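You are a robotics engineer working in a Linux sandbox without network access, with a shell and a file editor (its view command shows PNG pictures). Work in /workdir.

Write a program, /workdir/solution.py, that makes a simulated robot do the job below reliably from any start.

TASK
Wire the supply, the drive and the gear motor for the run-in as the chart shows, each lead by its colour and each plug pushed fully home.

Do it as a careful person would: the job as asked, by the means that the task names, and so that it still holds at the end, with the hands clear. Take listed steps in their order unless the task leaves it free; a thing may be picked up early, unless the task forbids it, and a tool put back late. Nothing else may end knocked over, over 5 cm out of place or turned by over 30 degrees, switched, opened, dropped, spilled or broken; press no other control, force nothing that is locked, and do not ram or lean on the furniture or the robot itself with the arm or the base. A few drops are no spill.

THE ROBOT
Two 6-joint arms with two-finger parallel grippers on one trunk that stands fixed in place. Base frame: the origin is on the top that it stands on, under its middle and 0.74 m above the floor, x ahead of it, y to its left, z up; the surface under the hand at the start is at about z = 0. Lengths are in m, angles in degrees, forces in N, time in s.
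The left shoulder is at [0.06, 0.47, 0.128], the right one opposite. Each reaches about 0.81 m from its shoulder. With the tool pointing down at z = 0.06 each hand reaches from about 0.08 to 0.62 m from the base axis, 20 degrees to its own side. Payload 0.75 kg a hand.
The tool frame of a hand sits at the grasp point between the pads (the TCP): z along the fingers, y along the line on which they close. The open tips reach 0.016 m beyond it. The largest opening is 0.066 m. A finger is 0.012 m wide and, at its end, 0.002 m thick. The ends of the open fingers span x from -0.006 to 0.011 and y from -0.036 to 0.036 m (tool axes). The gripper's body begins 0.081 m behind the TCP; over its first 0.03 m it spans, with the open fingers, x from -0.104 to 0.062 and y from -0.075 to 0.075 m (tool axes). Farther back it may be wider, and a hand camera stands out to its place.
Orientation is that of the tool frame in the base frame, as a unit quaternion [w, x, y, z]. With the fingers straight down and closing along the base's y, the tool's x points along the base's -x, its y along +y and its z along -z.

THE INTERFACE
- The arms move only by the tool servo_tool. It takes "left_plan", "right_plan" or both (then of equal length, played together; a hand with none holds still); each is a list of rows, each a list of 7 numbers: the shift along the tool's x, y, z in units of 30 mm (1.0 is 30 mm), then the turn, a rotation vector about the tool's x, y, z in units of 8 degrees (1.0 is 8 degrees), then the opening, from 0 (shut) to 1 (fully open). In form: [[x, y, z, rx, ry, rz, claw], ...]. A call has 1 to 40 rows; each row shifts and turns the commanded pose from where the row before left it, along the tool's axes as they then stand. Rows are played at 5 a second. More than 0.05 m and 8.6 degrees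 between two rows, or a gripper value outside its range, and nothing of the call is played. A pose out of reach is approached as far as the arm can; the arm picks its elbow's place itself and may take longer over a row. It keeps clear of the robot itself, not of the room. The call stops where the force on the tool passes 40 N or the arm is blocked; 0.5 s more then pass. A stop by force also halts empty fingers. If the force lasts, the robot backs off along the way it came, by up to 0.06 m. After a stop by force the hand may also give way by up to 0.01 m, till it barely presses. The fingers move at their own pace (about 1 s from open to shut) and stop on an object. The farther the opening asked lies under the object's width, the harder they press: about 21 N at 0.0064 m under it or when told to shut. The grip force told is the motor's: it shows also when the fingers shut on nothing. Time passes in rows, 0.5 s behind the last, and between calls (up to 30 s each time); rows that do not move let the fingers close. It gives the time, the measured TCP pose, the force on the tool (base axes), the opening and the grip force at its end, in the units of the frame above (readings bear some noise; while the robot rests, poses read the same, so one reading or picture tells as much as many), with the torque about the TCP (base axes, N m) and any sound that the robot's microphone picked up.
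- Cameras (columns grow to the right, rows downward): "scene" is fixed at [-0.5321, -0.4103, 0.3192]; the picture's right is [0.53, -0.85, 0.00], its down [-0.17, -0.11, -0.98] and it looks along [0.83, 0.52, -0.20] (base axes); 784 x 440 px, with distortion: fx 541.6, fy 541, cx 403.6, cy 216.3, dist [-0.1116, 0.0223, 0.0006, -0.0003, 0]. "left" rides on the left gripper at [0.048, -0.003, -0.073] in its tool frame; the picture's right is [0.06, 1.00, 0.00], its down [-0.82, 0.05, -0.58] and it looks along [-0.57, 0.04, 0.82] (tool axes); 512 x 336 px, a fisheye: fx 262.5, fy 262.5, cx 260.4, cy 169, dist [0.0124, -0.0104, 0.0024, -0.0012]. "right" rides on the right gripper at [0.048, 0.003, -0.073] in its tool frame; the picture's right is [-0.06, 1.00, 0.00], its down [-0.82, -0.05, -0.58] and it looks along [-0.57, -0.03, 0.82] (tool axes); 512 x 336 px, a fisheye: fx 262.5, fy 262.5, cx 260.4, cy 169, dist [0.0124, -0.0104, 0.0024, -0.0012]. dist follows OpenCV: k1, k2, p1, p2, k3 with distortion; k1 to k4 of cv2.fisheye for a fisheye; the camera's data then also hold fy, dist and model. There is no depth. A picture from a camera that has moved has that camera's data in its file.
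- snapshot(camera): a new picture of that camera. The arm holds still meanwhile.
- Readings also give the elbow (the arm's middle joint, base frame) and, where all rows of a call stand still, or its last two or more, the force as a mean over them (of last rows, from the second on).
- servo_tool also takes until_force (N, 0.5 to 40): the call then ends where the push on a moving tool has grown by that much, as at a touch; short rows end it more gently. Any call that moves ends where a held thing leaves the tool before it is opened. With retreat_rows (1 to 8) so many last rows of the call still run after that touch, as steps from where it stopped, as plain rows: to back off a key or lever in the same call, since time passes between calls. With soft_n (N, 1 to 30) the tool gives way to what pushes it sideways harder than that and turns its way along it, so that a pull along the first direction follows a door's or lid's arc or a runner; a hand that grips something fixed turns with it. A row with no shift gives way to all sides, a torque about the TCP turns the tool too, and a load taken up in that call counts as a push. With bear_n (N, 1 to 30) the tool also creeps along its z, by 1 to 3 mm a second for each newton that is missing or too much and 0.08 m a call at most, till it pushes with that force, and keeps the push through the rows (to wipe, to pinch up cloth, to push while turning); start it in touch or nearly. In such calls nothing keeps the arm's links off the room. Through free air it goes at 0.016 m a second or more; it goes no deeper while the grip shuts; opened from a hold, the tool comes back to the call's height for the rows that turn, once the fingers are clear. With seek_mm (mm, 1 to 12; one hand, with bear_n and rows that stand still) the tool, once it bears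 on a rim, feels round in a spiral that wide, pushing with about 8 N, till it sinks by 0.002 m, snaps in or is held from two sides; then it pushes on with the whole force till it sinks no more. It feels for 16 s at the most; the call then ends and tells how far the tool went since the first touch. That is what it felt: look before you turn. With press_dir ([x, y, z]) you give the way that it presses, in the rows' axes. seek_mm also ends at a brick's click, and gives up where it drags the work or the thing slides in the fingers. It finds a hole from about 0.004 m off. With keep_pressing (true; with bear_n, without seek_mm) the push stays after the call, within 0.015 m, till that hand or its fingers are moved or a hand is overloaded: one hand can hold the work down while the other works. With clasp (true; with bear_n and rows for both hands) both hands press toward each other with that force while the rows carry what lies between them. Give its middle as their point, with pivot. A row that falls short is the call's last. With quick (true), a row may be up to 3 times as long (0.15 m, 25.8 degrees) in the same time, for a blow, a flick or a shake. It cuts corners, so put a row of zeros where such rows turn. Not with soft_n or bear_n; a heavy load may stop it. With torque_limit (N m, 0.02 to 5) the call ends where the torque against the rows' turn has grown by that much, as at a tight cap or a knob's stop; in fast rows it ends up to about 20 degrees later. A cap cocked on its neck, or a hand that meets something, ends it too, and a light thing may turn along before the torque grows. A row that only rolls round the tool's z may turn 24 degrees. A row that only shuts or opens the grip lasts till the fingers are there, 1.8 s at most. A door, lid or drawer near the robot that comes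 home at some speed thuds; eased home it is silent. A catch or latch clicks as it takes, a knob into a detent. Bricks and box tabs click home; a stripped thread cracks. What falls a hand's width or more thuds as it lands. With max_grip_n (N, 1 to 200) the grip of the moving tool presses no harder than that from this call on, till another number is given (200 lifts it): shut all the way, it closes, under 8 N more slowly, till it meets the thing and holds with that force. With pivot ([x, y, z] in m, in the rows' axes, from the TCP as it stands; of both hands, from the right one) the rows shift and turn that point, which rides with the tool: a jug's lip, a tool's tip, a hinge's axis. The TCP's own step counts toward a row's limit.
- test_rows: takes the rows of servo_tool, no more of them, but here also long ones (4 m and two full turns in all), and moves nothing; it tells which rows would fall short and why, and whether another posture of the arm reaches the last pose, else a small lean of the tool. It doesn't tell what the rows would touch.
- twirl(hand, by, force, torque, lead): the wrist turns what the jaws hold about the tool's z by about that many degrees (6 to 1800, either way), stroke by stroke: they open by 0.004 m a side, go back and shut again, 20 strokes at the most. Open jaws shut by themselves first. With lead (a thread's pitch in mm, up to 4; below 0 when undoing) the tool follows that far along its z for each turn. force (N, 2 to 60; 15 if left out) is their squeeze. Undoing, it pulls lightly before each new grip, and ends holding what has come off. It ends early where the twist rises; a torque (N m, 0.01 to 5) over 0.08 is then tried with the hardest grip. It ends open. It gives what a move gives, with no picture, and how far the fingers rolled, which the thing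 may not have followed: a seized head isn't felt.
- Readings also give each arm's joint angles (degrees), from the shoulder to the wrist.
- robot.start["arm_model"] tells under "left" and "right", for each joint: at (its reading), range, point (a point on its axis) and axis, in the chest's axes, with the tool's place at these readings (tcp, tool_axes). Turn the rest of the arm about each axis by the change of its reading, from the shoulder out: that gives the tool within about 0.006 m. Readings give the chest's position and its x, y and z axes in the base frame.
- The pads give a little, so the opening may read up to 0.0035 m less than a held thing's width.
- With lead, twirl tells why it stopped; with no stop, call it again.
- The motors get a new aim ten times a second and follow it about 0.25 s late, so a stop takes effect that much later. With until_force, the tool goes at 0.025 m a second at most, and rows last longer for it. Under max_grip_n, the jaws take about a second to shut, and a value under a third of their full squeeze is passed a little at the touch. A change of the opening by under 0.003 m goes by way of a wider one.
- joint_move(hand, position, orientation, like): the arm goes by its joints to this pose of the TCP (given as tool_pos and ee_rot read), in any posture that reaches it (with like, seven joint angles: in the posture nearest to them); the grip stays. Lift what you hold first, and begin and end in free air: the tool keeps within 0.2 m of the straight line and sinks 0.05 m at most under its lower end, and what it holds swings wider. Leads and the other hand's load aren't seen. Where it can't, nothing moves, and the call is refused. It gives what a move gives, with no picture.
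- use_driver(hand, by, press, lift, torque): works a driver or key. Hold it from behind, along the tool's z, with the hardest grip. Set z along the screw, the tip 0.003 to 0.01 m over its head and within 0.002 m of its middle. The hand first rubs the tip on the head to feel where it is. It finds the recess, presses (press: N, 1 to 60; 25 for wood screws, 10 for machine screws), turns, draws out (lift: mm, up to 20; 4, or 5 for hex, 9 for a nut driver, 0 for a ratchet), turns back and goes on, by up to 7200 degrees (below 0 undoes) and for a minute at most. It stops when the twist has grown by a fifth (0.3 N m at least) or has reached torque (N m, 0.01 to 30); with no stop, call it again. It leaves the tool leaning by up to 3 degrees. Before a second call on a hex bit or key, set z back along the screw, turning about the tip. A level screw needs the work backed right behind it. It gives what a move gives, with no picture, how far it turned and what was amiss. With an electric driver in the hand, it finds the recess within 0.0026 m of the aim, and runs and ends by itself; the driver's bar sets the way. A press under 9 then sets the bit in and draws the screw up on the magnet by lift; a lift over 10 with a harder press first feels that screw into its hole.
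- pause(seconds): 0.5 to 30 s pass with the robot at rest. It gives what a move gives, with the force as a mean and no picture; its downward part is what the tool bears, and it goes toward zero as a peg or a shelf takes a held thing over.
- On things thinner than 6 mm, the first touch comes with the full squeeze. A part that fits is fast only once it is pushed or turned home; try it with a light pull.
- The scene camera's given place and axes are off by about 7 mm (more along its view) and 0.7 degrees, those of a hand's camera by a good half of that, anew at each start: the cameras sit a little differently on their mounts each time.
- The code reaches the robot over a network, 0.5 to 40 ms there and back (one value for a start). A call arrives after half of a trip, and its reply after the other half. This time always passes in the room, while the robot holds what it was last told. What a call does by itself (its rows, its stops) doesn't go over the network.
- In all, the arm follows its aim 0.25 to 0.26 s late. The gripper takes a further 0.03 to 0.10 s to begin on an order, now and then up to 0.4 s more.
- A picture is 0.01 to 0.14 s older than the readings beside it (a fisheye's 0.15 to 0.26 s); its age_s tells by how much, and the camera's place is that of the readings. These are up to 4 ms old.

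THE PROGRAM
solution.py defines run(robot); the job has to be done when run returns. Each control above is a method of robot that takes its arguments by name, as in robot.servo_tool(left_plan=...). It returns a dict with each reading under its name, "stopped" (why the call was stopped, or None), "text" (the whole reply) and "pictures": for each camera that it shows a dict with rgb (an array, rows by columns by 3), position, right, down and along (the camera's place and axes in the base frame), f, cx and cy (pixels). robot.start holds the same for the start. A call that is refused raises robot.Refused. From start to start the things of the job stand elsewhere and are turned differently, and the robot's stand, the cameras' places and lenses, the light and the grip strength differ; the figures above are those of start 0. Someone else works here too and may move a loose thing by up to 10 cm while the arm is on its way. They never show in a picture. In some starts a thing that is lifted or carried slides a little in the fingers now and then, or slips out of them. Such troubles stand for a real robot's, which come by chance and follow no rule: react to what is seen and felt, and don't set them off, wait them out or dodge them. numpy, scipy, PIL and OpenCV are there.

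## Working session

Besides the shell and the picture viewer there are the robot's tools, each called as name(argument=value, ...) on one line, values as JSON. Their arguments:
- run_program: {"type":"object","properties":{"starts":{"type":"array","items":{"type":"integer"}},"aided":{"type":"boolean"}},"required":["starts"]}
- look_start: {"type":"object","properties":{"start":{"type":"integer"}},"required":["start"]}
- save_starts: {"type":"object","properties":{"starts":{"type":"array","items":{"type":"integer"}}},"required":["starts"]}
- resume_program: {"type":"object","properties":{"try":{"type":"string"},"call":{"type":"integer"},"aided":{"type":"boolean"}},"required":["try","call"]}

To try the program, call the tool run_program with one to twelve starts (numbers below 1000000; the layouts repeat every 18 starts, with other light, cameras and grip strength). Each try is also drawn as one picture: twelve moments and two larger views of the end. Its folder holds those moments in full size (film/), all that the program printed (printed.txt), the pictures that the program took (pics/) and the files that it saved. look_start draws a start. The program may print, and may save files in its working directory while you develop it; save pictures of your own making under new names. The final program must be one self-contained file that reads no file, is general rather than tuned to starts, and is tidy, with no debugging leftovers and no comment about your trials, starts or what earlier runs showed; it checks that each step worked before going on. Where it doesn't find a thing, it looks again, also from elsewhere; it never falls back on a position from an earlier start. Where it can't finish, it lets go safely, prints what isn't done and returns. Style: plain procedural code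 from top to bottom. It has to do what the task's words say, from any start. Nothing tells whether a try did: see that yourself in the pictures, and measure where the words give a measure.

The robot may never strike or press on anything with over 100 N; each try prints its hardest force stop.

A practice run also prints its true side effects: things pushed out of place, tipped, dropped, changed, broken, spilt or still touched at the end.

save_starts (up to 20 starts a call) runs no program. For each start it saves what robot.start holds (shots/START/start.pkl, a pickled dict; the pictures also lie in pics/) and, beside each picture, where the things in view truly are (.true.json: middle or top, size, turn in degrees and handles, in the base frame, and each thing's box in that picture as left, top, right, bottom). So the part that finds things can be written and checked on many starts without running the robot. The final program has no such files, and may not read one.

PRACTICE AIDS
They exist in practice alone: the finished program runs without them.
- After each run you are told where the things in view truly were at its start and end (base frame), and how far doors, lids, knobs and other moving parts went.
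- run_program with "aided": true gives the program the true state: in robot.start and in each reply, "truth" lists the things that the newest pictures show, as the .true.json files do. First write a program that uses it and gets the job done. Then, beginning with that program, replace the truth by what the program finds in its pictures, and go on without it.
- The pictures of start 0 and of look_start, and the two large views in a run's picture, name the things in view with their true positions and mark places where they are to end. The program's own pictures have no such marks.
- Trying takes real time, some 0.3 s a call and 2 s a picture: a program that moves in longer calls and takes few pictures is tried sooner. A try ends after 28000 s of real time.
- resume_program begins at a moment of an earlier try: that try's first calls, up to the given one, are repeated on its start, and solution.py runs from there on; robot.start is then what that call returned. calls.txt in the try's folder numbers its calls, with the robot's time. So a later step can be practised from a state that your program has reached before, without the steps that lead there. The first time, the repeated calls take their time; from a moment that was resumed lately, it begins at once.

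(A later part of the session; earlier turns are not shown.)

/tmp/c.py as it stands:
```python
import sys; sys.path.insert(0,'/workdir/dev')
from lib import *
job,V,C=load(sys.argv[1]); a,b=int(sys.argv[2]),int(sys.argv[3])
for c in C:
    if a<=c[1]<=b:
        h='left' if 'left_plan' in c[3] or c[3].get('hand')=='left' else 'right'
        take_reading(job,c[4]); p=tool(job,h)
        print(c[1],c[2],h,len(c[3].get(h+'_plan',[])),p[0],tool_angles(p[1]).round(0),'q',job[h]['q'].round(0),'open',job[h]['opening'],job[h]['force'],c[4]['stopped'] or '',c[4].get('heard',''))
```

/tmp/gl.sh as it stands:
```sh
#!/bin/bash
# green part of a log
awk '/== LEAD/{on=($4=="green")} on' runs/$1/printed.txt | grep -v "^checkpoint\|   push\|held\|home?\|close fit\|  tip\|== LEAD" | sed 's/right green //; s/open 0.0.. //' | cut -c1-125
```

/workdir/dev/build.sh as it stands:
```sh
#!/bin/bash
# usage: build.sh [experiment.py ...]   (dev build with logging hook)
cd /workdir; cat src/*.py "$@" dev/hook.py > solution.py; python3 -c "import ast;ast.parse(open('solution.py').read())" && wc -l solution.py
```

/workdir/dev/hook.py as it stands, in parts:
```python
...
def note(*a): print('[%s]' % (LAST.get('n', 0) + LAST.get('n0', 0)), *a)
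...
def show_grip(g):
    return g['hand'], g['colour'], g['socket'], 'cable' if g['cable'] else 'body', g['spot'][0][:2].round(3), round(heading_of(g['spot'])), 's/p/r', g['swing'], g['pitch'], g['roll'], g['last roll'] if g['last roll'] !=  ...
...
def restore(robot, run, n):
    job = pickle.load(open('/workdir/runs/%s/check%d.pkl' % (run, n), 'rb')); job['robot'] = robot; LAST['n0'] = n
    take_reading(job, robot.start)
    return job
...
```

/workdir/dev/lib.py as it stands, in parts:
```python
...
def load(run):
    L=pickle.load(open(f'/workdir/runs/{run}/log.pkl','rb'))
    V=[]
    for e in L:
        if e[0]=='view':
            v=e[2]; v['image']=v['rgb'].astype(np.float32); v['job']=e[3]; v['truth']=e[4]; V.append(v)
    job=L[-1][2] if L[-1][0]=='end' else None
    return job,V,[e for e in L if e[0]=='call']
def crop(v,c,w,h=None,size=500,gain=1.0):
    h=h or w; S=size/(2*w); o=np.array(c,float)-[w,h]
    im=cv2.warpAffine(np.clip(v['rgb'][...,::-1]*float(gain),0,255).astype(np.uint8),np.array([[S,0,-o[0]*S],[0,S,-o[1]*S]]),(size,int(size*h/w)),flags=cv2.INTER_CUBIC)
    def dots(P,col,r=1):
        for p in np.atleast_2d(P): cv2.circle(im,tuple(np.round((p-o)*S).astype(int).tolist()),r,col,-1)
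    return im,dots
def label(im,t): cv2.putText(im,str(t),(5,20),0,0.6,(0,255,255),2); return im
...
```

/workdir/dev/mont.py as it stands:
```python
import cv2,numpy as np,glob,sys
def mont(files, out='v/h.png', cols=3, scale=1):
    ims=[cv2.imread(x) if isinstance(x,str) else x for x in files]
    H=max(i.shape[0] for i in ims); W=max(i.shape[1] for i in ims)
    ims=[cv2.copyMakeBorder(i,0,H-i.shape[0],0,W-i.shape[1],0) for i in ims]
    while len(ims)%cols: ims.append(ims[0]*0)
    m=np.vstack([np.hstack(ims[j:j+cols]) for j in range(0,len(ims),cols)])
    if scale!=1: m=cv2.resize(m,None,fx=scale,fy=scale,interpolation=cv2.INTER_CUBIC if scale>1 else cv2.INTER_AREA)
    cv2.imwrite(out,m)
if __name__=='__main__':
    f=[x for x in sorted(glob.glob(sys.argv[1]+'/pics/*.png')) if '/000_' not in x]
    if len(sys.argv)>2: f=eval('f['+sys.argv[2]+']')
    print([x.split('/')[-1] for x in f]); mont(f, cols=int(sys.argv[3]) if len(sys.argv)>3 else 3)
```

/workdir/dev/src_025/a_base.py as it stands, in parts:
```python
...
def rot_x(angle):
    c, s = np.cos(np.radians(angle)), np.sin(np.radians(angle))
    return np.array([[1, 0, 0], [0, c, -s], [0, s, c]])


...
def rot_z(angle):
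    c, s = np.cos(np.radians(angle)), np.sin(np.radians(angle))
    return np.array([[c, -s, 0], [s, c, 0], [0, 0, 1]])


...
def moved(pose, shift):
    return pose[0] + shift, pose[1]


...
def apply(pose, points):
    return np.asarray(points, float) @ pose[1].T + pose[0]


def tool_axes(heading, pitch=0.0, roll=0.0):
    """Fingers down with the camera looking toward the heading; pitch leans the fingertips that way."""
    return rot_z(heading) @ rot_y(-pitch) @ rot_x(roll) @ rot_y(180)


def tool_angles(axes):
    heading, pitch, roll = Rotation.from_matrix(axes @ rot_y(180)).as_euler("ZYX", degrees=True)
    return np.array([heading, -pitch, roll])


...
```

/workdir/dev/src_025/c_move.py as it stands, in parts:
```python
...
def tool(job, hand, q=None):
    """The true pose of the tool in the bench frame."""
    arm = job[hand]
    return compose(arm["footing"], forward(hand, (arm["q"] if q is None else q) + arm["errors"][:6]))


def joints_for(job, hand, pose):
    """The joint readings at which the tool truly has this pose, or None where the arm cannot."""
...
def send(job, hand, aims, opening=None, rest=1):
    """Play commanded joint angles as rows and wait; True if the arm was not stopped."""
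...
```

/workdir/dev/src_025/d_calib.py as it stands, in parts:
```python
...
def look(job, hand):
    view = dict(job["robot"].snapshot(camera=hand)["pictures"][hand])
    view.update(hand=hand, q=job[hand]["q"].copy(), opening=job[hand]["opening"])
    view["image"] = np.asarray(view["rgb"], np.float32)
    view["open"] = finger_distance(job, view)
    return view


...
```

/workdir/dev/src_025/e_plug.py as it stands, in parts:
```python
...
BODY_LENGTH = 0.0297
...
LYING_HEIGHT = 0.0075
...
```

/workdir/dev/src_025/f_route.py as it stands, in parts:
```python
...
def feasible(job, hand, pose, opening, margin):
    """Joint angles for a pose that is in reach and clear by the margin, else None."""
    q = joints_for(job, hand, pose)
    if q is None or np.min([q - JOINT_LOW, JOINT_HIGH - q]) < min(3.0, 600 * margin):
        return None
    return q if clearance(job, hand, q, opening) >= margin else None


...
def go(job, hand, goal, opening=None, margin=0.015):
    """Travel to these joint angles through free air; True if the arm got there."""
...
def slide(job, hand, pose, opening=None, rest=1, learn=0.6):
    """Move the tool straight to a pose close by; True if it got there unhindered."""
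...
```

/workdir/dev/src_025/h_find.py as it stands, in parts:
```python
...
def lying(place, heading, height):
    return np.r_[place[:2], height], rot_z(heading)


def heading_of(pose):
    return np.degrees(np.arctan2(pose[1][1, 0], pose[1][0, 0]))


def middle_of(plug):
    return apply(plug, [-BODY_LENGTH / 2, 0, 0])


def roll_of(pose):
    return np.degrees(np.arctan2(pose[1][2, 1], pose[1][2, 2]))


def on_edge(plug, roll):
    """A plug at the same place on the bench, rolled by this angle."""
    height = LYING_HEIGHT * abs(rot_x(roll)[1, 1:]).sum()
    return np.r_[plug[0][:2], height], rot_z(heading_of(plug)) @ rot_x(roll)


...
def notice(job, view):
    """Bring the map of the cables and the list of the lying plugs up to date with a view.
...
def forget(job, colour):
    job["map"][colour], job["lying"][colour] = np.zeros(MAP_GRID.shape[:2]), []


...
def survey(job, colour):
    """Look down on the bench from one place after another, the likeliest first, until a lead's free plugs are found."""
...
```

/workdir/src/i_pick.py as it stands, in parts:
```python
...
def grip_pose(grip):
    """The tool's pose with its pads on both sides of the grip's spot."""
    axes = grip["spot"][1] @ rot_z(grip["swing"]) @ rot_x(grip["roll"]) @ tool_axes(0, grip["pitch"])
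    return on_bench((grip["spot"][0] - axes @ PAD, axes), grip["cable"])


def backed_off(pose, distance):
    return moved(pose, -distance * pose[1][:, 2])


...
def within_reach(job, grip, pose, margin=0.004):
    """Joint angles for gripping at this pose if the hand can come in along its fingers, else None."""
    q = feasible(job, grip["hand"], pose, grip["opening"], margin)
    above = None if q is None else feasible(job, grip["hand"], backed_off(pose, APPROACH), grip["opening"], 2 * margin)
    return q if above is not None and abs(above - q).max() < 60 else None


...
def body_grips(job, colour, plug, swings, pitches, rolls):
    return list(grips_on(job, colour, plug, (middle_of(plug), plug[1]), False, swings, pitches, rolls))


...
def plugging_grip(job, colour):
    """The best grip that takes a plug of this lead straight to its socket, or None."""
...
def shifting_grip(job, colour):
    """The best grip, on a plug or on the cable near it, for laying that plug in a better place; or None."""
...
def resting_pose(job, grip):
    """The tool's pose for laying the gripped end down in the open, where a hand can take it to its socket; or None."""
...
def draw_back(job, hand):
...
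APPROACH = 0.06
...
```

View /workdir/v/h.png

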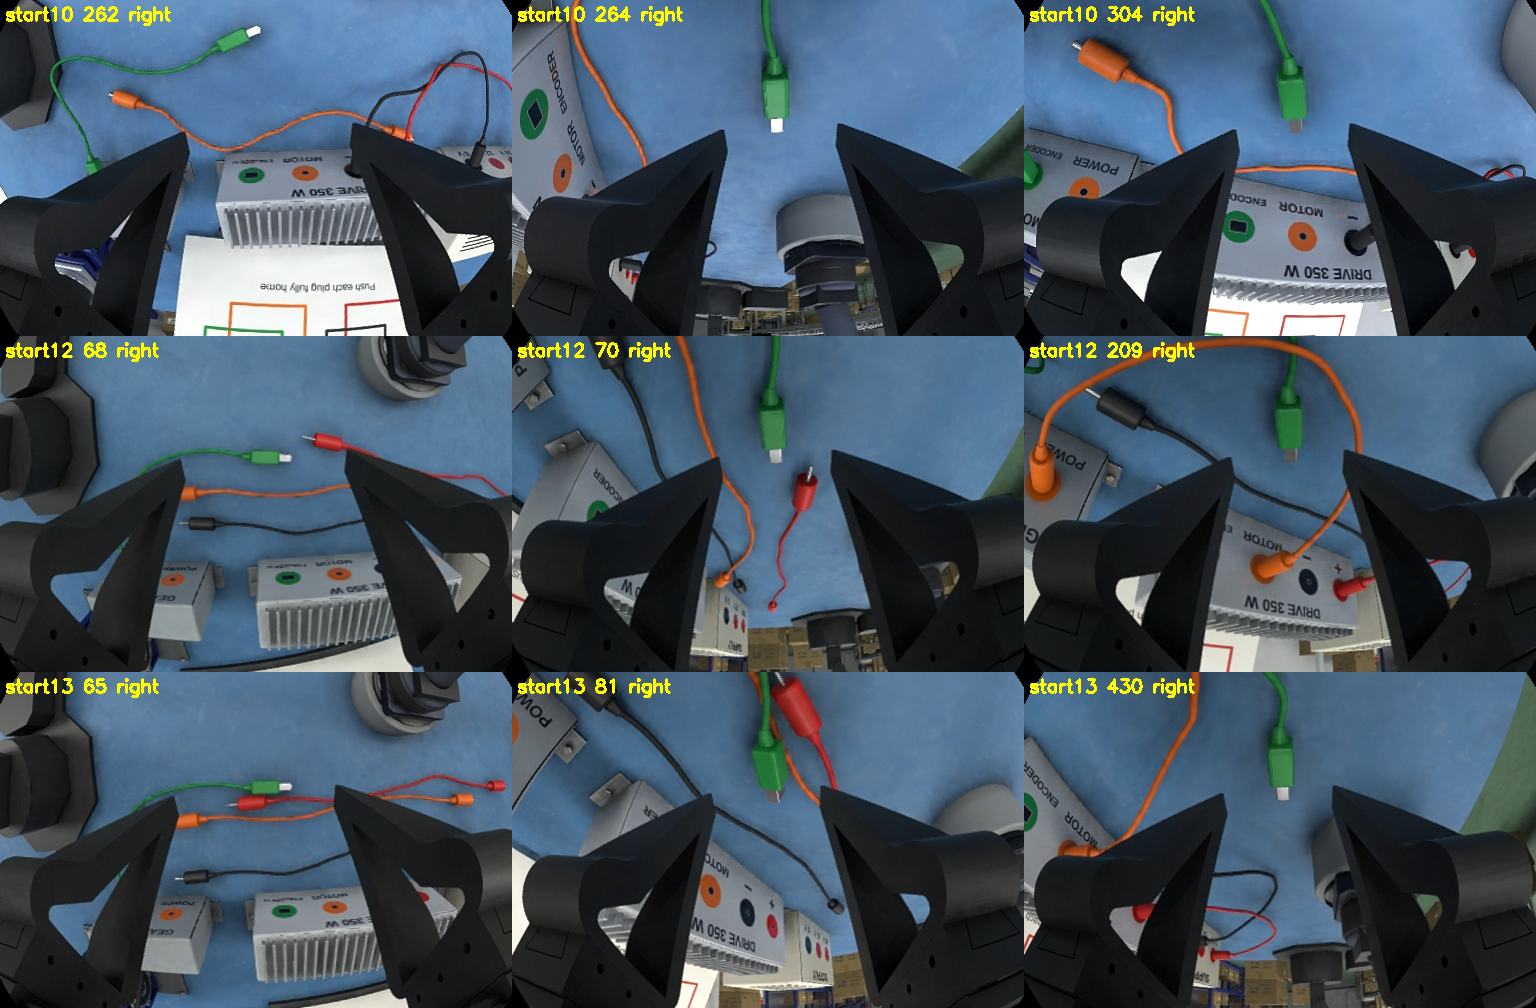

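```bash
cd /workdir; export OMP_NUM_THREADS=1; for r in 021_start0 021_start1 021_start3 021_start5 022_start1 022_start2 022_start4 022_start15; do echo "=== $r"; /tmp/gl.sh $r | grep -v "shut\|snap" | head -7; done; sed -n '/^def pull_through/,/^def plug_in/p' dev/src_022/j_insert.py; ls runs/025_start12/check* | head -30 | tr '\n' ' '
```

```text
=== 021_start0
[155] GRIP ENCODER body [-0.188  0.118] 100 swing/pitch/roll 0 19 0 cost 1.4
   !! call 157 None [('right hand out of reach, approached as far as the arm can', "row 30 (row 30: the arm would meet the ro
   !! call 159 None [('right hand out of reach, approached as far as the arm can', "row 1 (row 1: the arm would meet the robo
[159] no way to the grip
[212] GRIP motor ENCODER body [-0.138 -0.231] -87 swing/pitch/roll 0 27 0 cost 0.4
[214] no longer in reach
[214] GRIP ENCODER body [-0.188  0.119] 98 swing/pitch/roll -10 14 5 cost 3.7
=== 021_start1
[36] GRIP motor ENCODER body [-0.082 -0.293] -98 swing/pitch/roll 0 27 5 cost 0.8
   !! call 56 stopped in row 4 (right hand): the force on the tool passed its limit at 40 N (the readings are from after the 
[56]    seat [14.9 -0.2 -3.3] [ 5.2  1.9 -5.9]
[63] survey left -0.11 0.06 0 [(array([-0.037,  0.021]), 65, np.float64(1.0))]
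[63] GRIP left green ENCODER body [-0.037  0.021] 65 swing/pitch/roll 0 19 -11 cost 2.3
[80] survey left -0.11 0.06 0 [(array([-0.034,  0.02 ]), 65, np.float64(1.0))]
[80] GRIP left green None body [-0.034  0.02 ] 65 swing/pitch/roll -20 10 -10 cost 4.0
=== 021_start3
[289] GRIP motor ENCODER body [-0.178 -0.204] -94 swing/pitch/roll 10 19 -5 cost 1.1
[307] survey right -0.11 0.21 0 [(array([-0.115, -0.239]), -85, np.float64(0.94))]
[309] survey right -0.14 0.25 -20 [(array([-0.116, -0.24 ]), -89, np.float64(1.0))]
[311] survey right -0.11 0.06 0 [(array([-0.116, -0.239]), -87, np.float64(0.97)), (array([-0.168,  0.112]), 104, np.float64(
[311] GRIP motor ENCODER body [-0.116 -0.239] -87 swing/pitch/roll 0 27 0 cost 0.4
[330]    seat [17.1 -0.2 -4.5] [-35.3  -9.7  13.2]
[337] survey left -0.13 0.1 -20 [(array([-0.167,  0.016]), 101, np.float64(0.9))]
=== 021_start5
[157] GRIP ENCODER body [-0.194  0.211] 94 swing/pitch/roll 0 19 -18 cost 4.5
   !! call 160 None [('right hand out of reach, approached as far as the arm can', "row 2 (row 2: the arm would meet the robo
   !! call 162 None [('right hand out of reach, approached as far as the arm can', "row 1 (row 1: the arm would meet the robo
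[162] no way to the grip
[306] GRIP ENCODER body [-0.192  0.211] 97 swing/pitch/roll 0 19 0 cost 2.5
[327]    seat [12.1  0.6 -1.1] [-20.3 -16.   12. ]
[333] survey right -0.13 0.1 -20 [(array([-0.175, -0.145]), -83, np.float64(0.98))]
=== 022_start1
[161] GRIP motor ENCODER body [-0.083 -0.292] -99 swing/pitch/roll 8 27 5 cost 1.4
[169] pull to [-0.13  -0.289  0.24 ] 45 end [-0.018   0.0565] -> [-0.0611 -0.093 ] 71
[190] survey right -0.11 0.06 0 [([-0.088, -0.084], 45, 0.81)]
[190] GRIP ENCODER body [-0.088 -0.084] 45 swing/pitch/roll 0 19 0 cost 0.0
=== 022_start2
[36] GRIP motor ENCODER body [-0.21  -0.086] -96 swing/pitch/roll 16 19 -5 cost 1.6
[44] pull to [-0.07  -0.289  0.24 ] 45 end [-0.1766  0.2697] -> [-0.1256 -0.0888] 106
[279] GRIP motor ENCODER body [-0.125 -0.262] -22 swing/pitch/roll 0 27 0 cost 0.4
[287] pull to [-0.07  -0.389  0.265] 45 end [-0.1533 -0.0941] -> [-0.1145 -0.2324] 106
[304]    lost, or no room to push
[313] survey right -0.11 0.21 0 [([-0.104, -0.223], -47, 0.94)]
[315] survey right -0.14 0.25 -20 [([-0.17, -0.229], -18, 1.0), ([-0.105, -0.223], -47, 0.98)]
=== 022_start4
[142] GRIP motor ENCODER body [-0.084 -0.278] -78 swing/pitch/roll 0 27 0 cost 0.4
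[151] pull to [-0.07  -0.289  0.24 ] 45 end [-0.1585  0.0657] -> [-0.1214 -0.0877] 104
[175] survey right -0.11 0.06 0 []
[177] survey right -0.13 0.1 -20 [([-0.162, -0.048], 85, 0.98)]
[177] GRIP ENCODER body [-0.162 -0.048] 85 swing/pitch/roll 0 19 0 cost 0.0
[270] survey right -0.11 0.21 0 [([-0.101, -0.11], 72, 0.98)]
[270] GRIP ENCODER body [-0.101 -0.11 ] 72 swing/pitch/roll 0 19 0 cost 0.0
=== 022_start15
[175] GRIP motor ENCODER body [-0.096 -0.288] -101 swing/pitch/roll 0 19 -5 cost 0.4
[183] pull to [-0.13  -0.289  0.24 ] 45 end [-0.0346  0.0609] -> [-0.072  -0.0895] 74
[208] survey right -0.11 0.21 0 [([-0.12, -0.296], -4, 0.98), ([-0.117, -0.104], 34, 0.91)]
[208] GRIP None body [-0.12  -0.296] -4 swing/pitch/roll 38 -5 -10 cost 4.4
   !! call 211 None [('right hand out of reach, approached as far as the arm can', "row 3 (row 3: the arm would meet the robo
[211] GRIP None cable [-0.112 -0.298] 0 swing/pitch/roll 0 0 -10 cost 5.7
[214] no longer in reach
def pull_through(job, grip, held, end):
    """Draw the lead out and up, so that its other end slides from under the rest and comes to lie before its socket."""
    hand, colour = grip["hand"], grip["colour"]
    name = next(name for name in job["chart"][colour] if name != grip["socket"])
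    start, own = middle_of(grip["plug"]), SOCKETS[grip["socket"]][1]
    side, options = np.sign(own - SOCKETS[name][1]), []
    above = [other for other in wired(job) if min(beyond_arc(job, other, place) for place in np.linspace(start, end, 20)) < -0.005]
    below = [other for other in wired(job) if other not in above]
    for x, out, z in itertools.product((-0.07, -0.1, -0.13), np.arange(0, 0.17, 0.02), np.arange(0.09, 0.27, 0.025)):
        place = np.array([x, own + side * out, z])
        trailing = dragged(end, start, place)
        caught = any(beyond_arc(job, other, middle_of(trailing)) * beyond_arc(job, other, before_socket(name)) < 0 for other in above)
        propped = max(under_arcs(job, below, apply(trailing, [-back, 0, 0])) for back in (0.06, 0.09, 0.12))
        options.append((waiting_cost(job, colour, name, trailing) + 5 * caught + 2.5 * propped
                        + z / 0.25 + out / 0.3 + abs(x + 0.1) / 0.2, place, trailing))
    for _, place, trailing in sorted(options, key=lambda option: option[0]):
        for heading in (45, 20, 0):
            plug = place + rot_z(side * heading)[:, 0] * BODY_LENGTH / 2, rot_z(side * heading)
            goal = feasible(job, hand, compose(plug, invert(held)), 0.02, 0.02)
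            if goal is not None and abs(wound_heading(job, hand, goal) - wound_heading(job, hand, job[hand]["q"])) < 180:
                note("pull to", place, heading, "end", end[:2], "->", middle_of(trailing)[:2], round(heading_of(trailing)))
                job["expected"][colour] = middle_of(trailing)
                return carry(job, hand, held, goal)
    return True


def plug_in(job, grip, held):
runs/025_start12/check114.pkl runs/025_start12/check126.pkl runs/025_start12/check146.pkl runs/025_start12/check158.pkl runs/025_start12/check175.pkl runs/025_start12/check187.pkl runs/025_start12/check206.pkl runs/025_start12/check208.pkl runs/025_start12/check210.pkl runs/025_start12/check224.pkl runs/025_start12/check226.pkl runs/025_start12/check236.pkl runs/025_start12/check237.pkl runs/025_start12/check239.pkl runs/025_start12/check253.pkl runs/025_start12/check273.pkl runs/025_start12/check288.pkl runs/025_start12/check299.pkl runs/025_start12/check322.pkl runs/025_start12/check327.pkl runs/025_start12/check35.pkl runs/025_start12/check46.pkl runs/025_start12/check65.pkl runs/025_start12/check69.pkl runs/025_start12/check71.pkl runs/025_start12/check73.pkl runs/025_start12/check86.pkl runs/025_start12/check97.pkl 
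```

```bash
cd /workdir; export OMP_NUM_THREADS=1; cat > dev/x7.py <<'E'


def roll_test(job, hand, first, last, over, pitch=10, heading=None):
    colour = "green"
    plug = job["lying"][colour][0][0]
    grip = [g for g in body_grips(job, colour, on_edge(plug, 0), (0,), (pitch,), (first,)) if g["hand"] == hand][0]
    grip["opening"] = 0.032
    note("reach", within_reach(job, grip, grip_pose(grip)) is not None, within_reach(job, grip, grip_pose(dict(grip, roll=last))) is not None)
    go(job, hand, joints_for(job, hand, backed_off(grip_pose(grip), APPROACH)), 0.044, 0.01)
    slide(job, hand, backed_off(grip_pose(grip), 0.024), 0.036)
    look(job, hand)
    slide(job, hand, backed_off(grip_pose(grip), 0.006), 0.032)
    slide(job, hand, grip_pose(grip), learn=0.0)
    send(job, hand, [], 0.0, rest=5)
    note("shut", job[hand]["opening"], ((tool(job, hand)[0] - grip_pose(grip)[0]) * 1000).round(1), job[hand]["force"])
    look(job, hand)
    slide(job, hand, moved(grip_pose(grip), [0, 0, 0.04]))
    rest = grip_pose(dict(grip, roll=last))
    if over:
        note("over", slide(job, hand, moved(grip_pose(dict(grip, roll=over)), [0, 0, 0.07])))
    slide(job, hand, moved(rest, [0, 0, 0.03]))
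    note("rolled", job[hand]["opening"])
    look(job, hand)
    slide(job, hand, moved(rest, [0, 0, 0.001]), learn=0.0)
    note("down", job[hand]["opening"], ((tool(job, hand)[0] - rest[0]) * 1000).round(1), job[hand]["force"])
    send(job, hand, [], 0.034, rest=4)
    look(job, hand)
    slide(job, hand, backed_off(rest, 0.05))
    look(job, hand)
    slide(job, hand, backed_off(grip_pose(dict(grip, roll=0, pitch=19)), APPROACH), 0.044)
    forget(job, colour)
    notice(job, look(job, hand))
    note("now", [(middle_of(plug)[:2].round(3).tolist(), round(heading_of(plug)), round(roll_of(plug)), round(float(share), 2)) for plug, share in job["lying"][colour]])


def run(robot):
    job = restore(robot, "025_start12", 69)
    roll_test(job, "right", -30, 38, 0)
    roll_test(job, "right", -30, 38, 70)
E
dev/build.sh dev/x7.py
```

```text
1881 solution.py
```

resume_program(try="025_start12", call=69, aided=true)

```text
start 12: the program ran to its end; ended at 196 s after 35 calls; force stops 3, the hardest at 41 N; side effects: none; picture: runs/026_start12/film.png
truly, at the start (base frame, m): red lead middle [0.139, 0.082, 0.003]; red plug middle [0.181, 0.257, 0.008], turned -14.0 degrees; red plug middle [0.097, -0.094, 0.008], turned 167.0 degrees; black lead middle [0.196, -0.06, 0.003]; black plug middle [0.208, 0.12, 0.008], turned -4.0 degrees; black plug middle [0.183, -0.239, 0.008], turned 176.0 degrees; orange lead middle [0.161, -0.078, 0.003]; orange plug middle [0.223, 0.081, 0.008], turned -36.0 degrees; orange plug middle [0.147, -0.254, 0.008], turned -180.0 degrees; green lead middle [0.071, -0.101, 0.003]; green plug middle [0.055, 0.078, 0.008], turned 5.0 degrees; green plug middle [0.087, -0.279, 0.008], turned -175.0 degrees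; wiring chart middle [0.499, -0.151, 0.142], turned -78.0 degrees
truly, at the end (base frame, m): red lead middle [0.139, 0.082, 0.003]; red plug middle [0.181, 0.257, 0.008], turned -14.0 degrees; red plug middle [0.098, -0.094, 0.008], turned 167.0 degrees; black lead middle [0.196, -0.06, 0.003]; black plug middle [0.208, 0.12, 0.008], turned -4.0 degrees; black plug middle [0.183, -0.239, 0.008], turned 176.0 degrees; orange lead middle [0.161, -0.078, 0.003]; orange plug middle [0.223, 0.081, 0.008], turned -36.0 degrees; orange plug middle [0.147, -0.254, 0.008], turned -180.0 degrees; green lead middle [0.132, -0.287, 0.014]; green plug middle [0.089, -0.156, 0.008], turned 147.0 degrees; wiring chart middle [0.499, -0.151, 0.142], turned -78.0 degrees
[69] reach True False
[75] shut 0.0176 [-0.8  0.6  1.1] [-4.95 -0.94 12.33]
   !! call 78 stopped in row 12 (right hand): the force on the tool passed its limit at 40 N (the readings are from after the stop); the commanded pose is now the measured one []
[78] rolled 0.014
[80] down 0.014 [-5.8  0.8  7. ] [-12.6  -1.3   9.3]
   !! call 83 stopped in row 9 (right hand): the force on the tool passed its limit at 40 N (the readings are from after the stop); the commanded pose is now the measured one []
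[86] now [([-0.136, -0.1], 82, -90, 0.84)]
[86] reach True False
[92] shut 0.0173 [0.3 1.2 2.1] [-3.23 -0.3   9.95]
   !! call 95 stopped in row 15 (right hand): the force on the tool passed its limit at 41 N (the readings are from after the stop); the commanded pose is now the measured one []
[95] over False
[96] rolled 0.014
[98] down 0.0139 [0.3 1.5 6. ] [ 1.1 -2.7 12.8]
[104] now [([-0.146, -0.098], 83, -90, 0.97)]
cpu 3 s, robot time 196.1, calls 35
```

```bash
cd /workdir; export OMP_NUM_THREADS=1; python3 /tmp/c.py 026_start12 1 35 | cut -c1-150 | awk 'NR%1==0' | head -30; python3 - <<'E'
import sys; sys.path.insert(0,'/workdir/dev')
from lib import *
job,V,C=load('026_start12')
mont([label(crop(v,(260,130),110,size=330,gain=1.2)[0],v['n']+69) for v in V],cols=4)
E
```

```text
1 servo_tool right 8 [-0.162 -0.105  0.071] [ 88.   9. -30.] q [108.   1. 127. -42.  61.  40.] open 0.0436 [ 2.57 -5.43 -0.28]  
2 servo_tool right 7 [-0.143 -0.102  0.041] [ 88.   9. -31.] q [105.   5. 130. -46.  55.  42.] open 0.0357 [-1.5  0.8  2.6]  
4 servo_tool right 5 [-0.133 -0.099  0.026] [ 88.   9. -30.] q [103.   8. 130. -48.  52.  43.] open 0.032 [-1.3  1.4  3.3]  
5 servo_tool right 3 [-0.133 -0.099  0.024] [ 88.   9. -30.] q [103.   8. 130. -48.  51.  43.] open 0.0317 [-9.  -6.  17.8]  
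6 servo_tool right 5 [-0.131 -0.098  0.022] [ 89.   9. -30.] q [102.   8. 131. -49.  50.  43.] open 0.0176 [-4.95 -0.94 12.33]  
8 servo_tool right 7 [-0.132 -0.097  0.06 ] [ 88.   9. -30.] q [102.   2. 128. -44.  56.  37.] open 0.014 [ 0.  -0.6 -5.3]  
9 servo_tool right 12 [-0.116 -0.102  0.05 ] [78.  8. 34.] q [ 60.   7. 125.  35.  62. -49.] open 0.014 [0.2 0.  1.6] stopped in row 12 (right hand): 
11 servo_tool right 6 [-0.119 -0.1    0.027] [78.  9. 38.] q [ 58.  12. 126.  40.  60. -58.] open 0.014 [-12.6  -1.3   9.3]  
12 servo_tool right 4 [-0.119 -0.1    0.027] [79.  9. 38.] q [ 58.  12. 127.  41.  60. -58.] open 0.0339 [-9.62  0.14  8.62]  
14 servo_tool right 9 [-0.121 -0.114  0.052] [82.  6. 41.] q [ 57.  11. 124.  36.  70. -55.] open 0.0339 [-0.4 -0.4  1.8] stopped in row 9 (right hand
16 servo_tool right 9 [-0.126 -0.12   0.078] [83. 20. -1.] q [ 81. -14. 138.  -4.  38.  -7.] open 0.0439 [1.1 6.3 0.2]  
18 servo_tool right 8 [-0.174 -0.103  0.073] [ 87.   9. -31.] q [111.   2. 126. -42.  63.  43.] open 0.0439 [ 2.62 -5.11 -0.39]  
19 servo_tool right 7 [-0.155 -0.099  0.042] [ 87.   9. -30.] q [107.   6. 128. -45.  56.  44.] open 0.0356 [0.2 0.8 2.1]  
21 servo_tool right 5 [-0.146 -0.097  0.026] [ 87.   9. -31.] q [105.   8. 129. -47.  54.  46.] open 0.0321 [-0.5  0.3  1.7]  
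22 servo_tool right 3 [-0.145 -0.097  0.024] [ 87.   9. -30.] q [105.   9. 129. -47.  53.  46.] open 0.0316 [-5.8 -3.2 15.6]  
23 servo_tool right 5 [-0.143 -0.096  0.023] [ 87.   9. -31.] q [105.   9. 129. -48.  53.  46.] open 0.0173 [-3.23 -0.3   9.95]  
25 servo_tool right 7 [-0.144 -0.097  0.061] [ 87.   9. -30.] q [105.   3. 127. -43.  58.  39.] open 0.014 [ 0.4 -1.1 -4.9]  
26 servo_tool right 17 [-0.121 -0.096  0.104] [74.  7. 60.] q [ 51.  12. 121.  50.  84. -57.] open 0.014 [-1.5 -2.9  5. ] stopped in row 15 (right han
27 servo_tool right 9 [-0.125 -0.098  0.053] [76.  9. 38.] q [ 59.   8. 127.  40.  62. -52.] open 0.014 [ 3.8  5.4 -2.1]  
29 servo_tool right 6 [-0.126 -0.098  0.026] [76.  9. 38.] q [ 59.  12. 128.  43.  58. -57.] open 0.0139 [ 1.1 -2.7 12.8]  
30 servo_tool right 4 [-0.128 -0.099  0.025] [76.  8. 39.] q [ 59.  12. 128.  43.  59. -57.] open 0.0326 [ 0.17 -2.54 14.09]  
32 servo_tool right 8 [-0.097 -0.111  0.061] [76.  8. 38.] q [ 54.   7. 125.  37.  66. -53.] open 0.0341 [-1.1 -0.1 -3.7]  
34 servo_tool right 8 [-0.138 -0.123  0.073] [82. 18. -1.] q [ 84. -14. 139.  -6.  38.  -1.] open 0.0437 [ 1.6  7.3 -0.4]  
```

```bash
cd /workdir; export OMP_NUM_THREADS=1; cat > dev/x7.py <<'E'


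def roll_test(job):
    colour = "green"
    grip = shifting_grip(job, colour)
    hand = grip["hand"]
    note("GRIP", *show_grip(grip))
    rest = resting_pose(job, grip)
    go(job, hand, joints_for(job, hand, backed_off(grip_pose(grip), APPROACH)), 0.044, 0.01)
    slide(job, hand, backed_off(grip_pose(grip), 0.024), 0.024)
    slide(job, hand, backed_off(grip_pose(grip), 0.006), 0.02)
    slide(job, hand, grip_pose(grip), learn=0.0)
    look(job, hand)
    send(job, hand, [], 0.0, rest=5)
    note("shut", job[hand]["opening"], ((tool(job, hand)[0] - grip_pose(grip)[0]) * 1000).round(1), job[hand]["force"])
    look(job, hand)
    draw_back(job, hand)
    look(job, hand)
    go(job, hand, joints_for(job, hand, backed_off(rest, APPROACH)), margin=0.008)
    look(job, hand)
    slide(job, hand, moved(rest, [0, 0, 0.001]), learn=0.0)
    note("down", job[hand]["opening"], ((tool(job, hand)[0] - rest[0]) * 1000).round(1), job[hand]["force"], rest[0], tool_angles(rest[1]))
    look(job, hand)
    send(job, hand, [], 0.024, rest=4)
    look(job, hand)
    draw_back(job, hand)
    look(job, hand)
    forget(job, colour)
    survey(job, colour)
    grip = plugging_grip(job, colour)
    if grip:
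        go(job, hand, joints_for(job, hand, backed_off(grip_pose(grip), APPROACH)), 0.044, 0.01)
        notice(job, look(job, hand))
    note("now", [(middle_of(plug)[:2].round(3).tolist(), round(heading_of(plug)), round(roll_of(plug)), round(float(share), 2)) for plug, share in job["lying"][colour]])


def run(robot):
    job = restore(robot, "025_start12", 69)
    roll_test(job)
E
dev/build.sh dev/x7.py
```

```text
1881 solution.py
```

resume_program(try="025_start12", call=69, aided=true)

```text
start 12: the program ran to its end; ended at 182 s after 21 calls; force stops 0; side effects: none; picture: runs/027_start12/film.png
truly, at the start (base frame, m): red lead middle [0.139, 0.082, 0.003]; red plug middle [0.181, 0.257, 0.008], turned -14.0 degrees; red plug middle [0.097, -0.094, 0.008], turned 167.0 degrees; black lead middle [0.196, -0.06, 0.003]; black plug middle [0.208, 0.12, 0.008], turned -4.0 degrees; black plug middle [0.183, -0.239, 0.008], turned 176.0 degrees; orange lead middle [0.161, -0.078, 0.003]; orange plug middle [0.223, 0.081, 0.008], turned -36.0 degrees; orange plug middle [0.147, -0.254, 0.008], turned -180.0 degrees; green lead middle [0.071, -0.101, 0.003]; green plug middle [0.055, 0.078, 0.008], turned 5.0 degrees; green plug middle [0.087, -0.279, 0.008], turned -175.0 degrees; wiring chart middle [0.499, -0.151, 0.142], turned -78.0 degrees
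truly, at the end (base frame, m): red lead middle [0.139, 0.082, 0.003]; red plug middle [0.181, 0.257, 0.008], turned -14.0 degrees; red plug middle [0.098, -0.094, 0.008], turned 167.0 degrees; black lead middle [0.196, -0.06, 0.003]; black plug middle [0.208, 0.12, 0.008], turned -4.0 degrees; black plug middle [0.183, -0.239, 0.008], turned 176.0 degrees; orange lead middle [0.161, -0.078, 0.003]; orange plug middle [0.223, 0.081, 0.008], turned -36.0 degrees; orange plug middle [0.147, -0.254, 0.008], turned -180.0 degrees; green lead middle [0.134, -0.27, 0.018]; green plug middle [0.123, -0.135, 0.008], turned 142.0 degrees; wiring chart middle [0.499, -0.151, 0.142], turned -78.0 degrees
[69] GRIP right green None cable [-0.128 -0.13 ] 70 s/p/r 0 0 -34 34.0 open 0.020 cost -2.1
[75] shut 0.005 [-1.2  0.6  2. ] [-4.78  1.76  9.64]
[81] down 0.0051 [-0.   0.5  3.3] [ -2.2 -11.6  11.2] [-0.1211 -0.1106  0.0142] [16.801 -0.    34.   ]
[88] survey right -0.13 0.1 -20 [([-0.113, -0.077], 60, 0, 1.0)]
[90] now [([-0.112, -0.077], 61, -90, 1.0)]
cpu 5 s, robot time 181.7, calls 21
```

```bash
cd /workdir; export OMP_NUM_THREADS=1; cat > /tmp/m.py <<'E'
import sys; sys.path.insert(0,'/workdir/dev')
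from lib import *
job,V,C=load(sys.argv[1]); w=int(sys.argv[2]) if len(sys.argv)>2 else 110
mont([label(crop(v,(260,170),w,size=330,gain=1.3)[0],v['n']) for v in V[:int(sys.argv[3]) if len(sys.argv)>3 else 99]],cols=5)
E
python3 /tmp/m.py 027_start12 120
```

```text
(no output)
```

View /workdir/v/h.png

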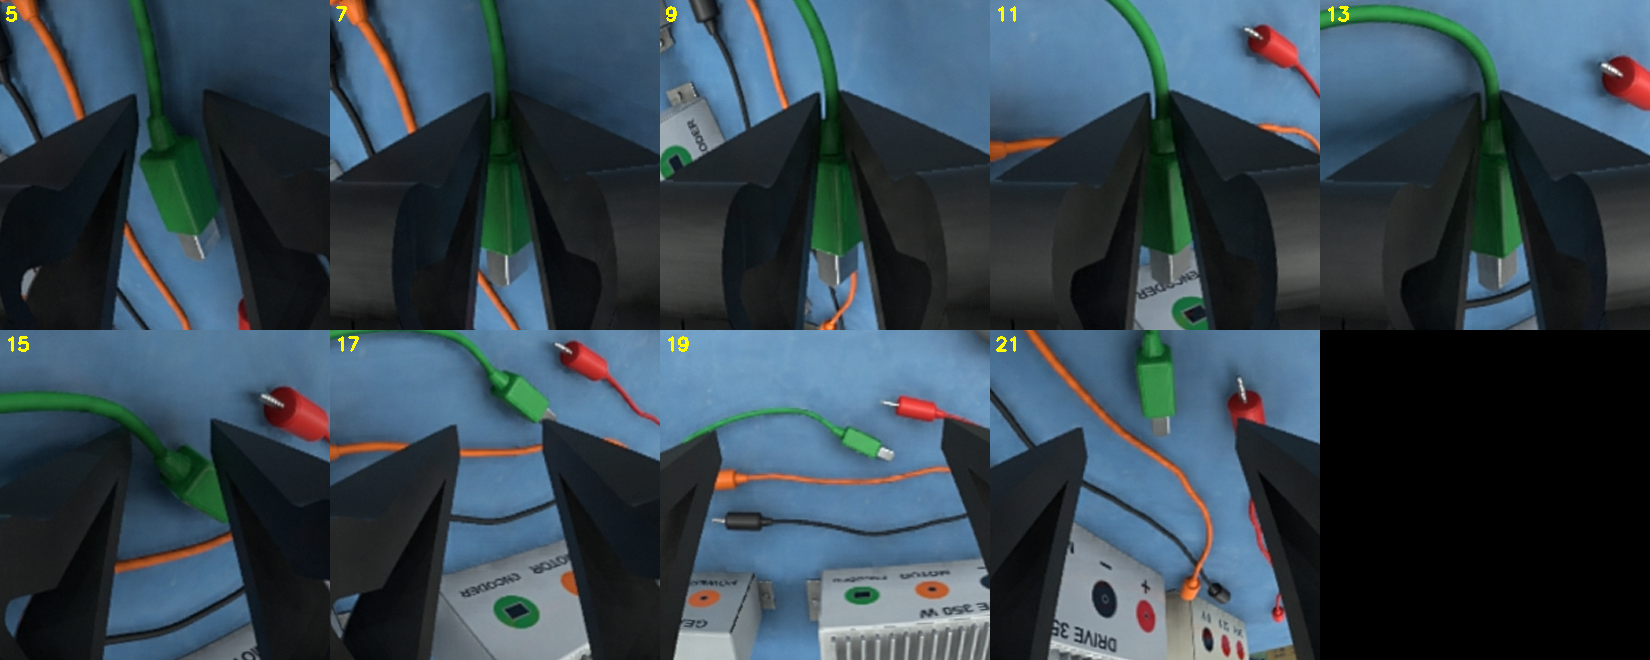

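```bash
cd /workdir; export OMP_NUM_THREADS=1; python3 /tmp/c.py 025_start10 265 270 | cut -c1-200; cat > dev/x7.py <<'E'


def neck_pose(plug, roll, pitch=0):
    axes = rot_z(heading_of(plug)) @ rot_x(roll) @ tool_axes(0, pitch)
    spot = apply(plug, [-BODY_LENGTH - 0.008, 0, 0])
    return spot - axes @ np.array([0.003, 0, 0.0115]), axes


def roll_test(job, first, last, x, turned):
    colour, hand = "green", "right"
    plug = on_edge(job["lying"][colour][0][0], 0)
    if plug[0][0] > x + 0.005:
        print("start x", plug[0])
    pose = neck_pose(plug, first)
    target = lying(np.r_[x, middle_of(plug)[1]] + rot_z(heading_of(plug) + turned)[:2, 0] * BODY_LENGTH / 2, heading_of(plug) + turned, LYING_HEIGHT)
    rest = neck_pose(target, last)
    checks = [feasible(job, hand, p, 0.02, 0.0) is not None for p in (pose, backed_off(pose, 0.05), rest, moved(rest, [0, 0, 0.03]))]
    note("feasible", checks)
    if not all(checks):
        return
    go(job, hand, joints_for(job, hand, backed_off(pose, 0.05)), 0.03, 0.008)
    slide(job, hand, backed_off(pose, 0.02), 0.016)
    slide(job, hand, backed_off(pose, 0.006), 0.016)
    slide(job, hand, pose, learn=0.0)
    look(job, hand)
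    send(job, hand, [], 0.0, rest=5)
    note("shut", job[hand]["opening"], ((tool(job, hand)[0] - pose[0]) * 1000).round(1), job[hand]["force"])
    slide(job, hand, moved(pose, [0, 0, 0.02]))
    go(job, hand, joints_for(job, hand, moved(rest, [0, 0, 0.02])), margin=0.005)
    slide(job, hand, moved(rest, [0, 0, -0.001]), learn=0.0)
    note("down", job[hand]["opening"], ((tool(job, hand)[0] - rest[0]) * 1000).round(1), job[hand]["force"], rest[0], tool_angles(rest[1]))
    look(job, hand)
    send(job, hand, [], 0.016, rest=4)
    look(job, hand)
    slide(job, hand, moved(rest, [0, 0, 0.012]))
    slide(job, hand, moved(rest, [0, 0, 0.04]))
    look(job, hand)
    go(job, hand, joints_for(job, hand, backed_off(neck_pose(moved(target, target[1][:, 0] * 0.02), 0, 19), APPROACH)), 0.044, 0.01)
    forget(job, colour)
    notice(job, look(job, hand))
    note("now", [(middle_of(plug)[:2].round(3).tolist(), round(heading_of(plug)), round(roll_of(plug)), round(float(share), 2)) for plug, share in job["lying"][colour]])


def run(robot):
    job = restore(robot, "025_start12", 69)
    roll_test(job, -42, 42, -0.155, 10)
    roll_test(job, -42, 42, -0.155, 0)
    roll_test(job, 42, -42, -0.155, 0)
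    roll_test(job, 42, -42, -0.155, 0)
    roll_test(job, 42, -42, -0.155, 0)
E
dev/build.sh dev/x7.py
```

```text
265 servo_tool right 9 [-0.157 -0.137  0.064] [110.   1. -34.] q [111.  -6. 138. -42.  55.  30.] open 0.0438 [ 1.85 -4.01 -0.29]  
267 servo_tool right 7 [-0.131 -0.134  0.034] [110.  -0. -34.] q [105.  -1. 141. -48.  48.  33.] open 0.0237 [-0.8  1.   4.1]  
268 servo_tool right 5 [-0.122 -0.131  0.019] [110.  -0. -34.] q [103.   2. 142. -52.  44.  36.] open 0.0198 [-4.7 -0.8  9.5]  
269 servo_tool right 3 [-0.122 -0.131  0.019] [110.   0. -34.] q [103.   2. 142. -52.  44.  36.] open 0.0196 [0.7 0.1 3.8] stopped in row 3 (right hand): the force on the tool passed its limit at 48 N
270 servo_tool right 3 [-0.122 -0.131  0.019] [110.   0. -34.] q [103.   2. 142. -52.  44.  36.] open 0.0198 [-0.1  1.6 -3.3]  
1892 solution.py
```

resume_program(try="025_start12", call=69, aided=true)

```text
start 12: the program ran to its end; ended at 196 s after 34 calls; force stops 0; side effects: none; picture: runs/028_start12/film.png
truly, at the start (base frame, m): red lead middle [0.139, 0.082, 0.003]; red plug middle [0.181, 0.257, 0.008], turned -14.0 degrees; red plug middle [0.097, -0.094, 0.008], turned 167.0 degrees; black lead middle [0.196, -0.06, 0.003]; black plug middle [0.208, 0.12, 0.008], turned -4.0 degrees; black plug middle [0.183, -0.239, 0.008], turned 176.0 degrees; orange lead middle [0.161, -0.078, 0.003]; orange plug middle [0.223, 0.081, 0.008], turned -36.0 degrees; orange plug middle [0.147, -0.254, 0.008], turned -180.0 degrees; green lead middle [0.071, -0.101, 0.003]; green plug middle [0.055, 0.078, 0.008], turned 5.0 degrees; green plug middle [0.087, -0.279, 0.008], turned -175.0 degrees; wiring chart middle [0.499, -0.151, 0.142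], turned -78.0 degrees
truly, at the end (base frame, m): red lead middle [0.139, 0.082, 0.003]; red plug middle [0.181, 0.257, 0.008], turned -14.0 degrees; red plug middle [0.098, -0.094, 0.008], turned 167.0 degrees; black lead middle [0.196, -0.06, 0.003]; black plug middle [0.208, 0.12, 0.008], turned -4.0 degrees; black plug middle [0.183, -0.239, 0.008], turned 176.0 degrees; orange lead middle [0.161, -0.078, 0.003]; orange plug middle [0.223, 0.081, 0.008], turned -36.0 degrees; orange plug middle [0.147, -0.254, 0.008], turned -180.0 degrees; green lead middle [0.134, -0.288, 0.014]; green plug middle [0.064, -0.159, 0.008], turned -172.0 degrees; wiring chart middle [0.499, -0.151, 0.142], turned -78.0 degrees
start x [-0.1215 -0.0859  0.0075]
[69] feasible [True, True, True, True]
[75] shut 0.0061 [-0.5  0.4  1.9] [-4.32  0.36  9.82]
[78] down 0.0061 [-0.  -0.6  2.6] [ 1.7 -1.3 11.9] [-0.1462 -0.1201  0.016 ] [93.199 -0.    42.   ]
[86] now [([-0.157, -0.102], 93, 0, 0.93)]
[86] feasible [True, True, True, True]
[92] shut 0.0066 [-0.8  0.3  1.1] [-2.36 -0.96  6.49]
[95] down 0.0067 [-0.1  0.1  2.6] [ 1.5 -1.9 10. ] [-0.1461 -0.1211  0.016 ] [93.4275  0.     42.    ]
[103] now [([-0.17, -0.101], 99, 0, 0.87)]
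[103] feasible [True, False, True, True]
[103] feasible [True, False, True, True]
[103] feasible [True, False, True, True]
cpu 3 s, robot time 195.8, calls 34
```

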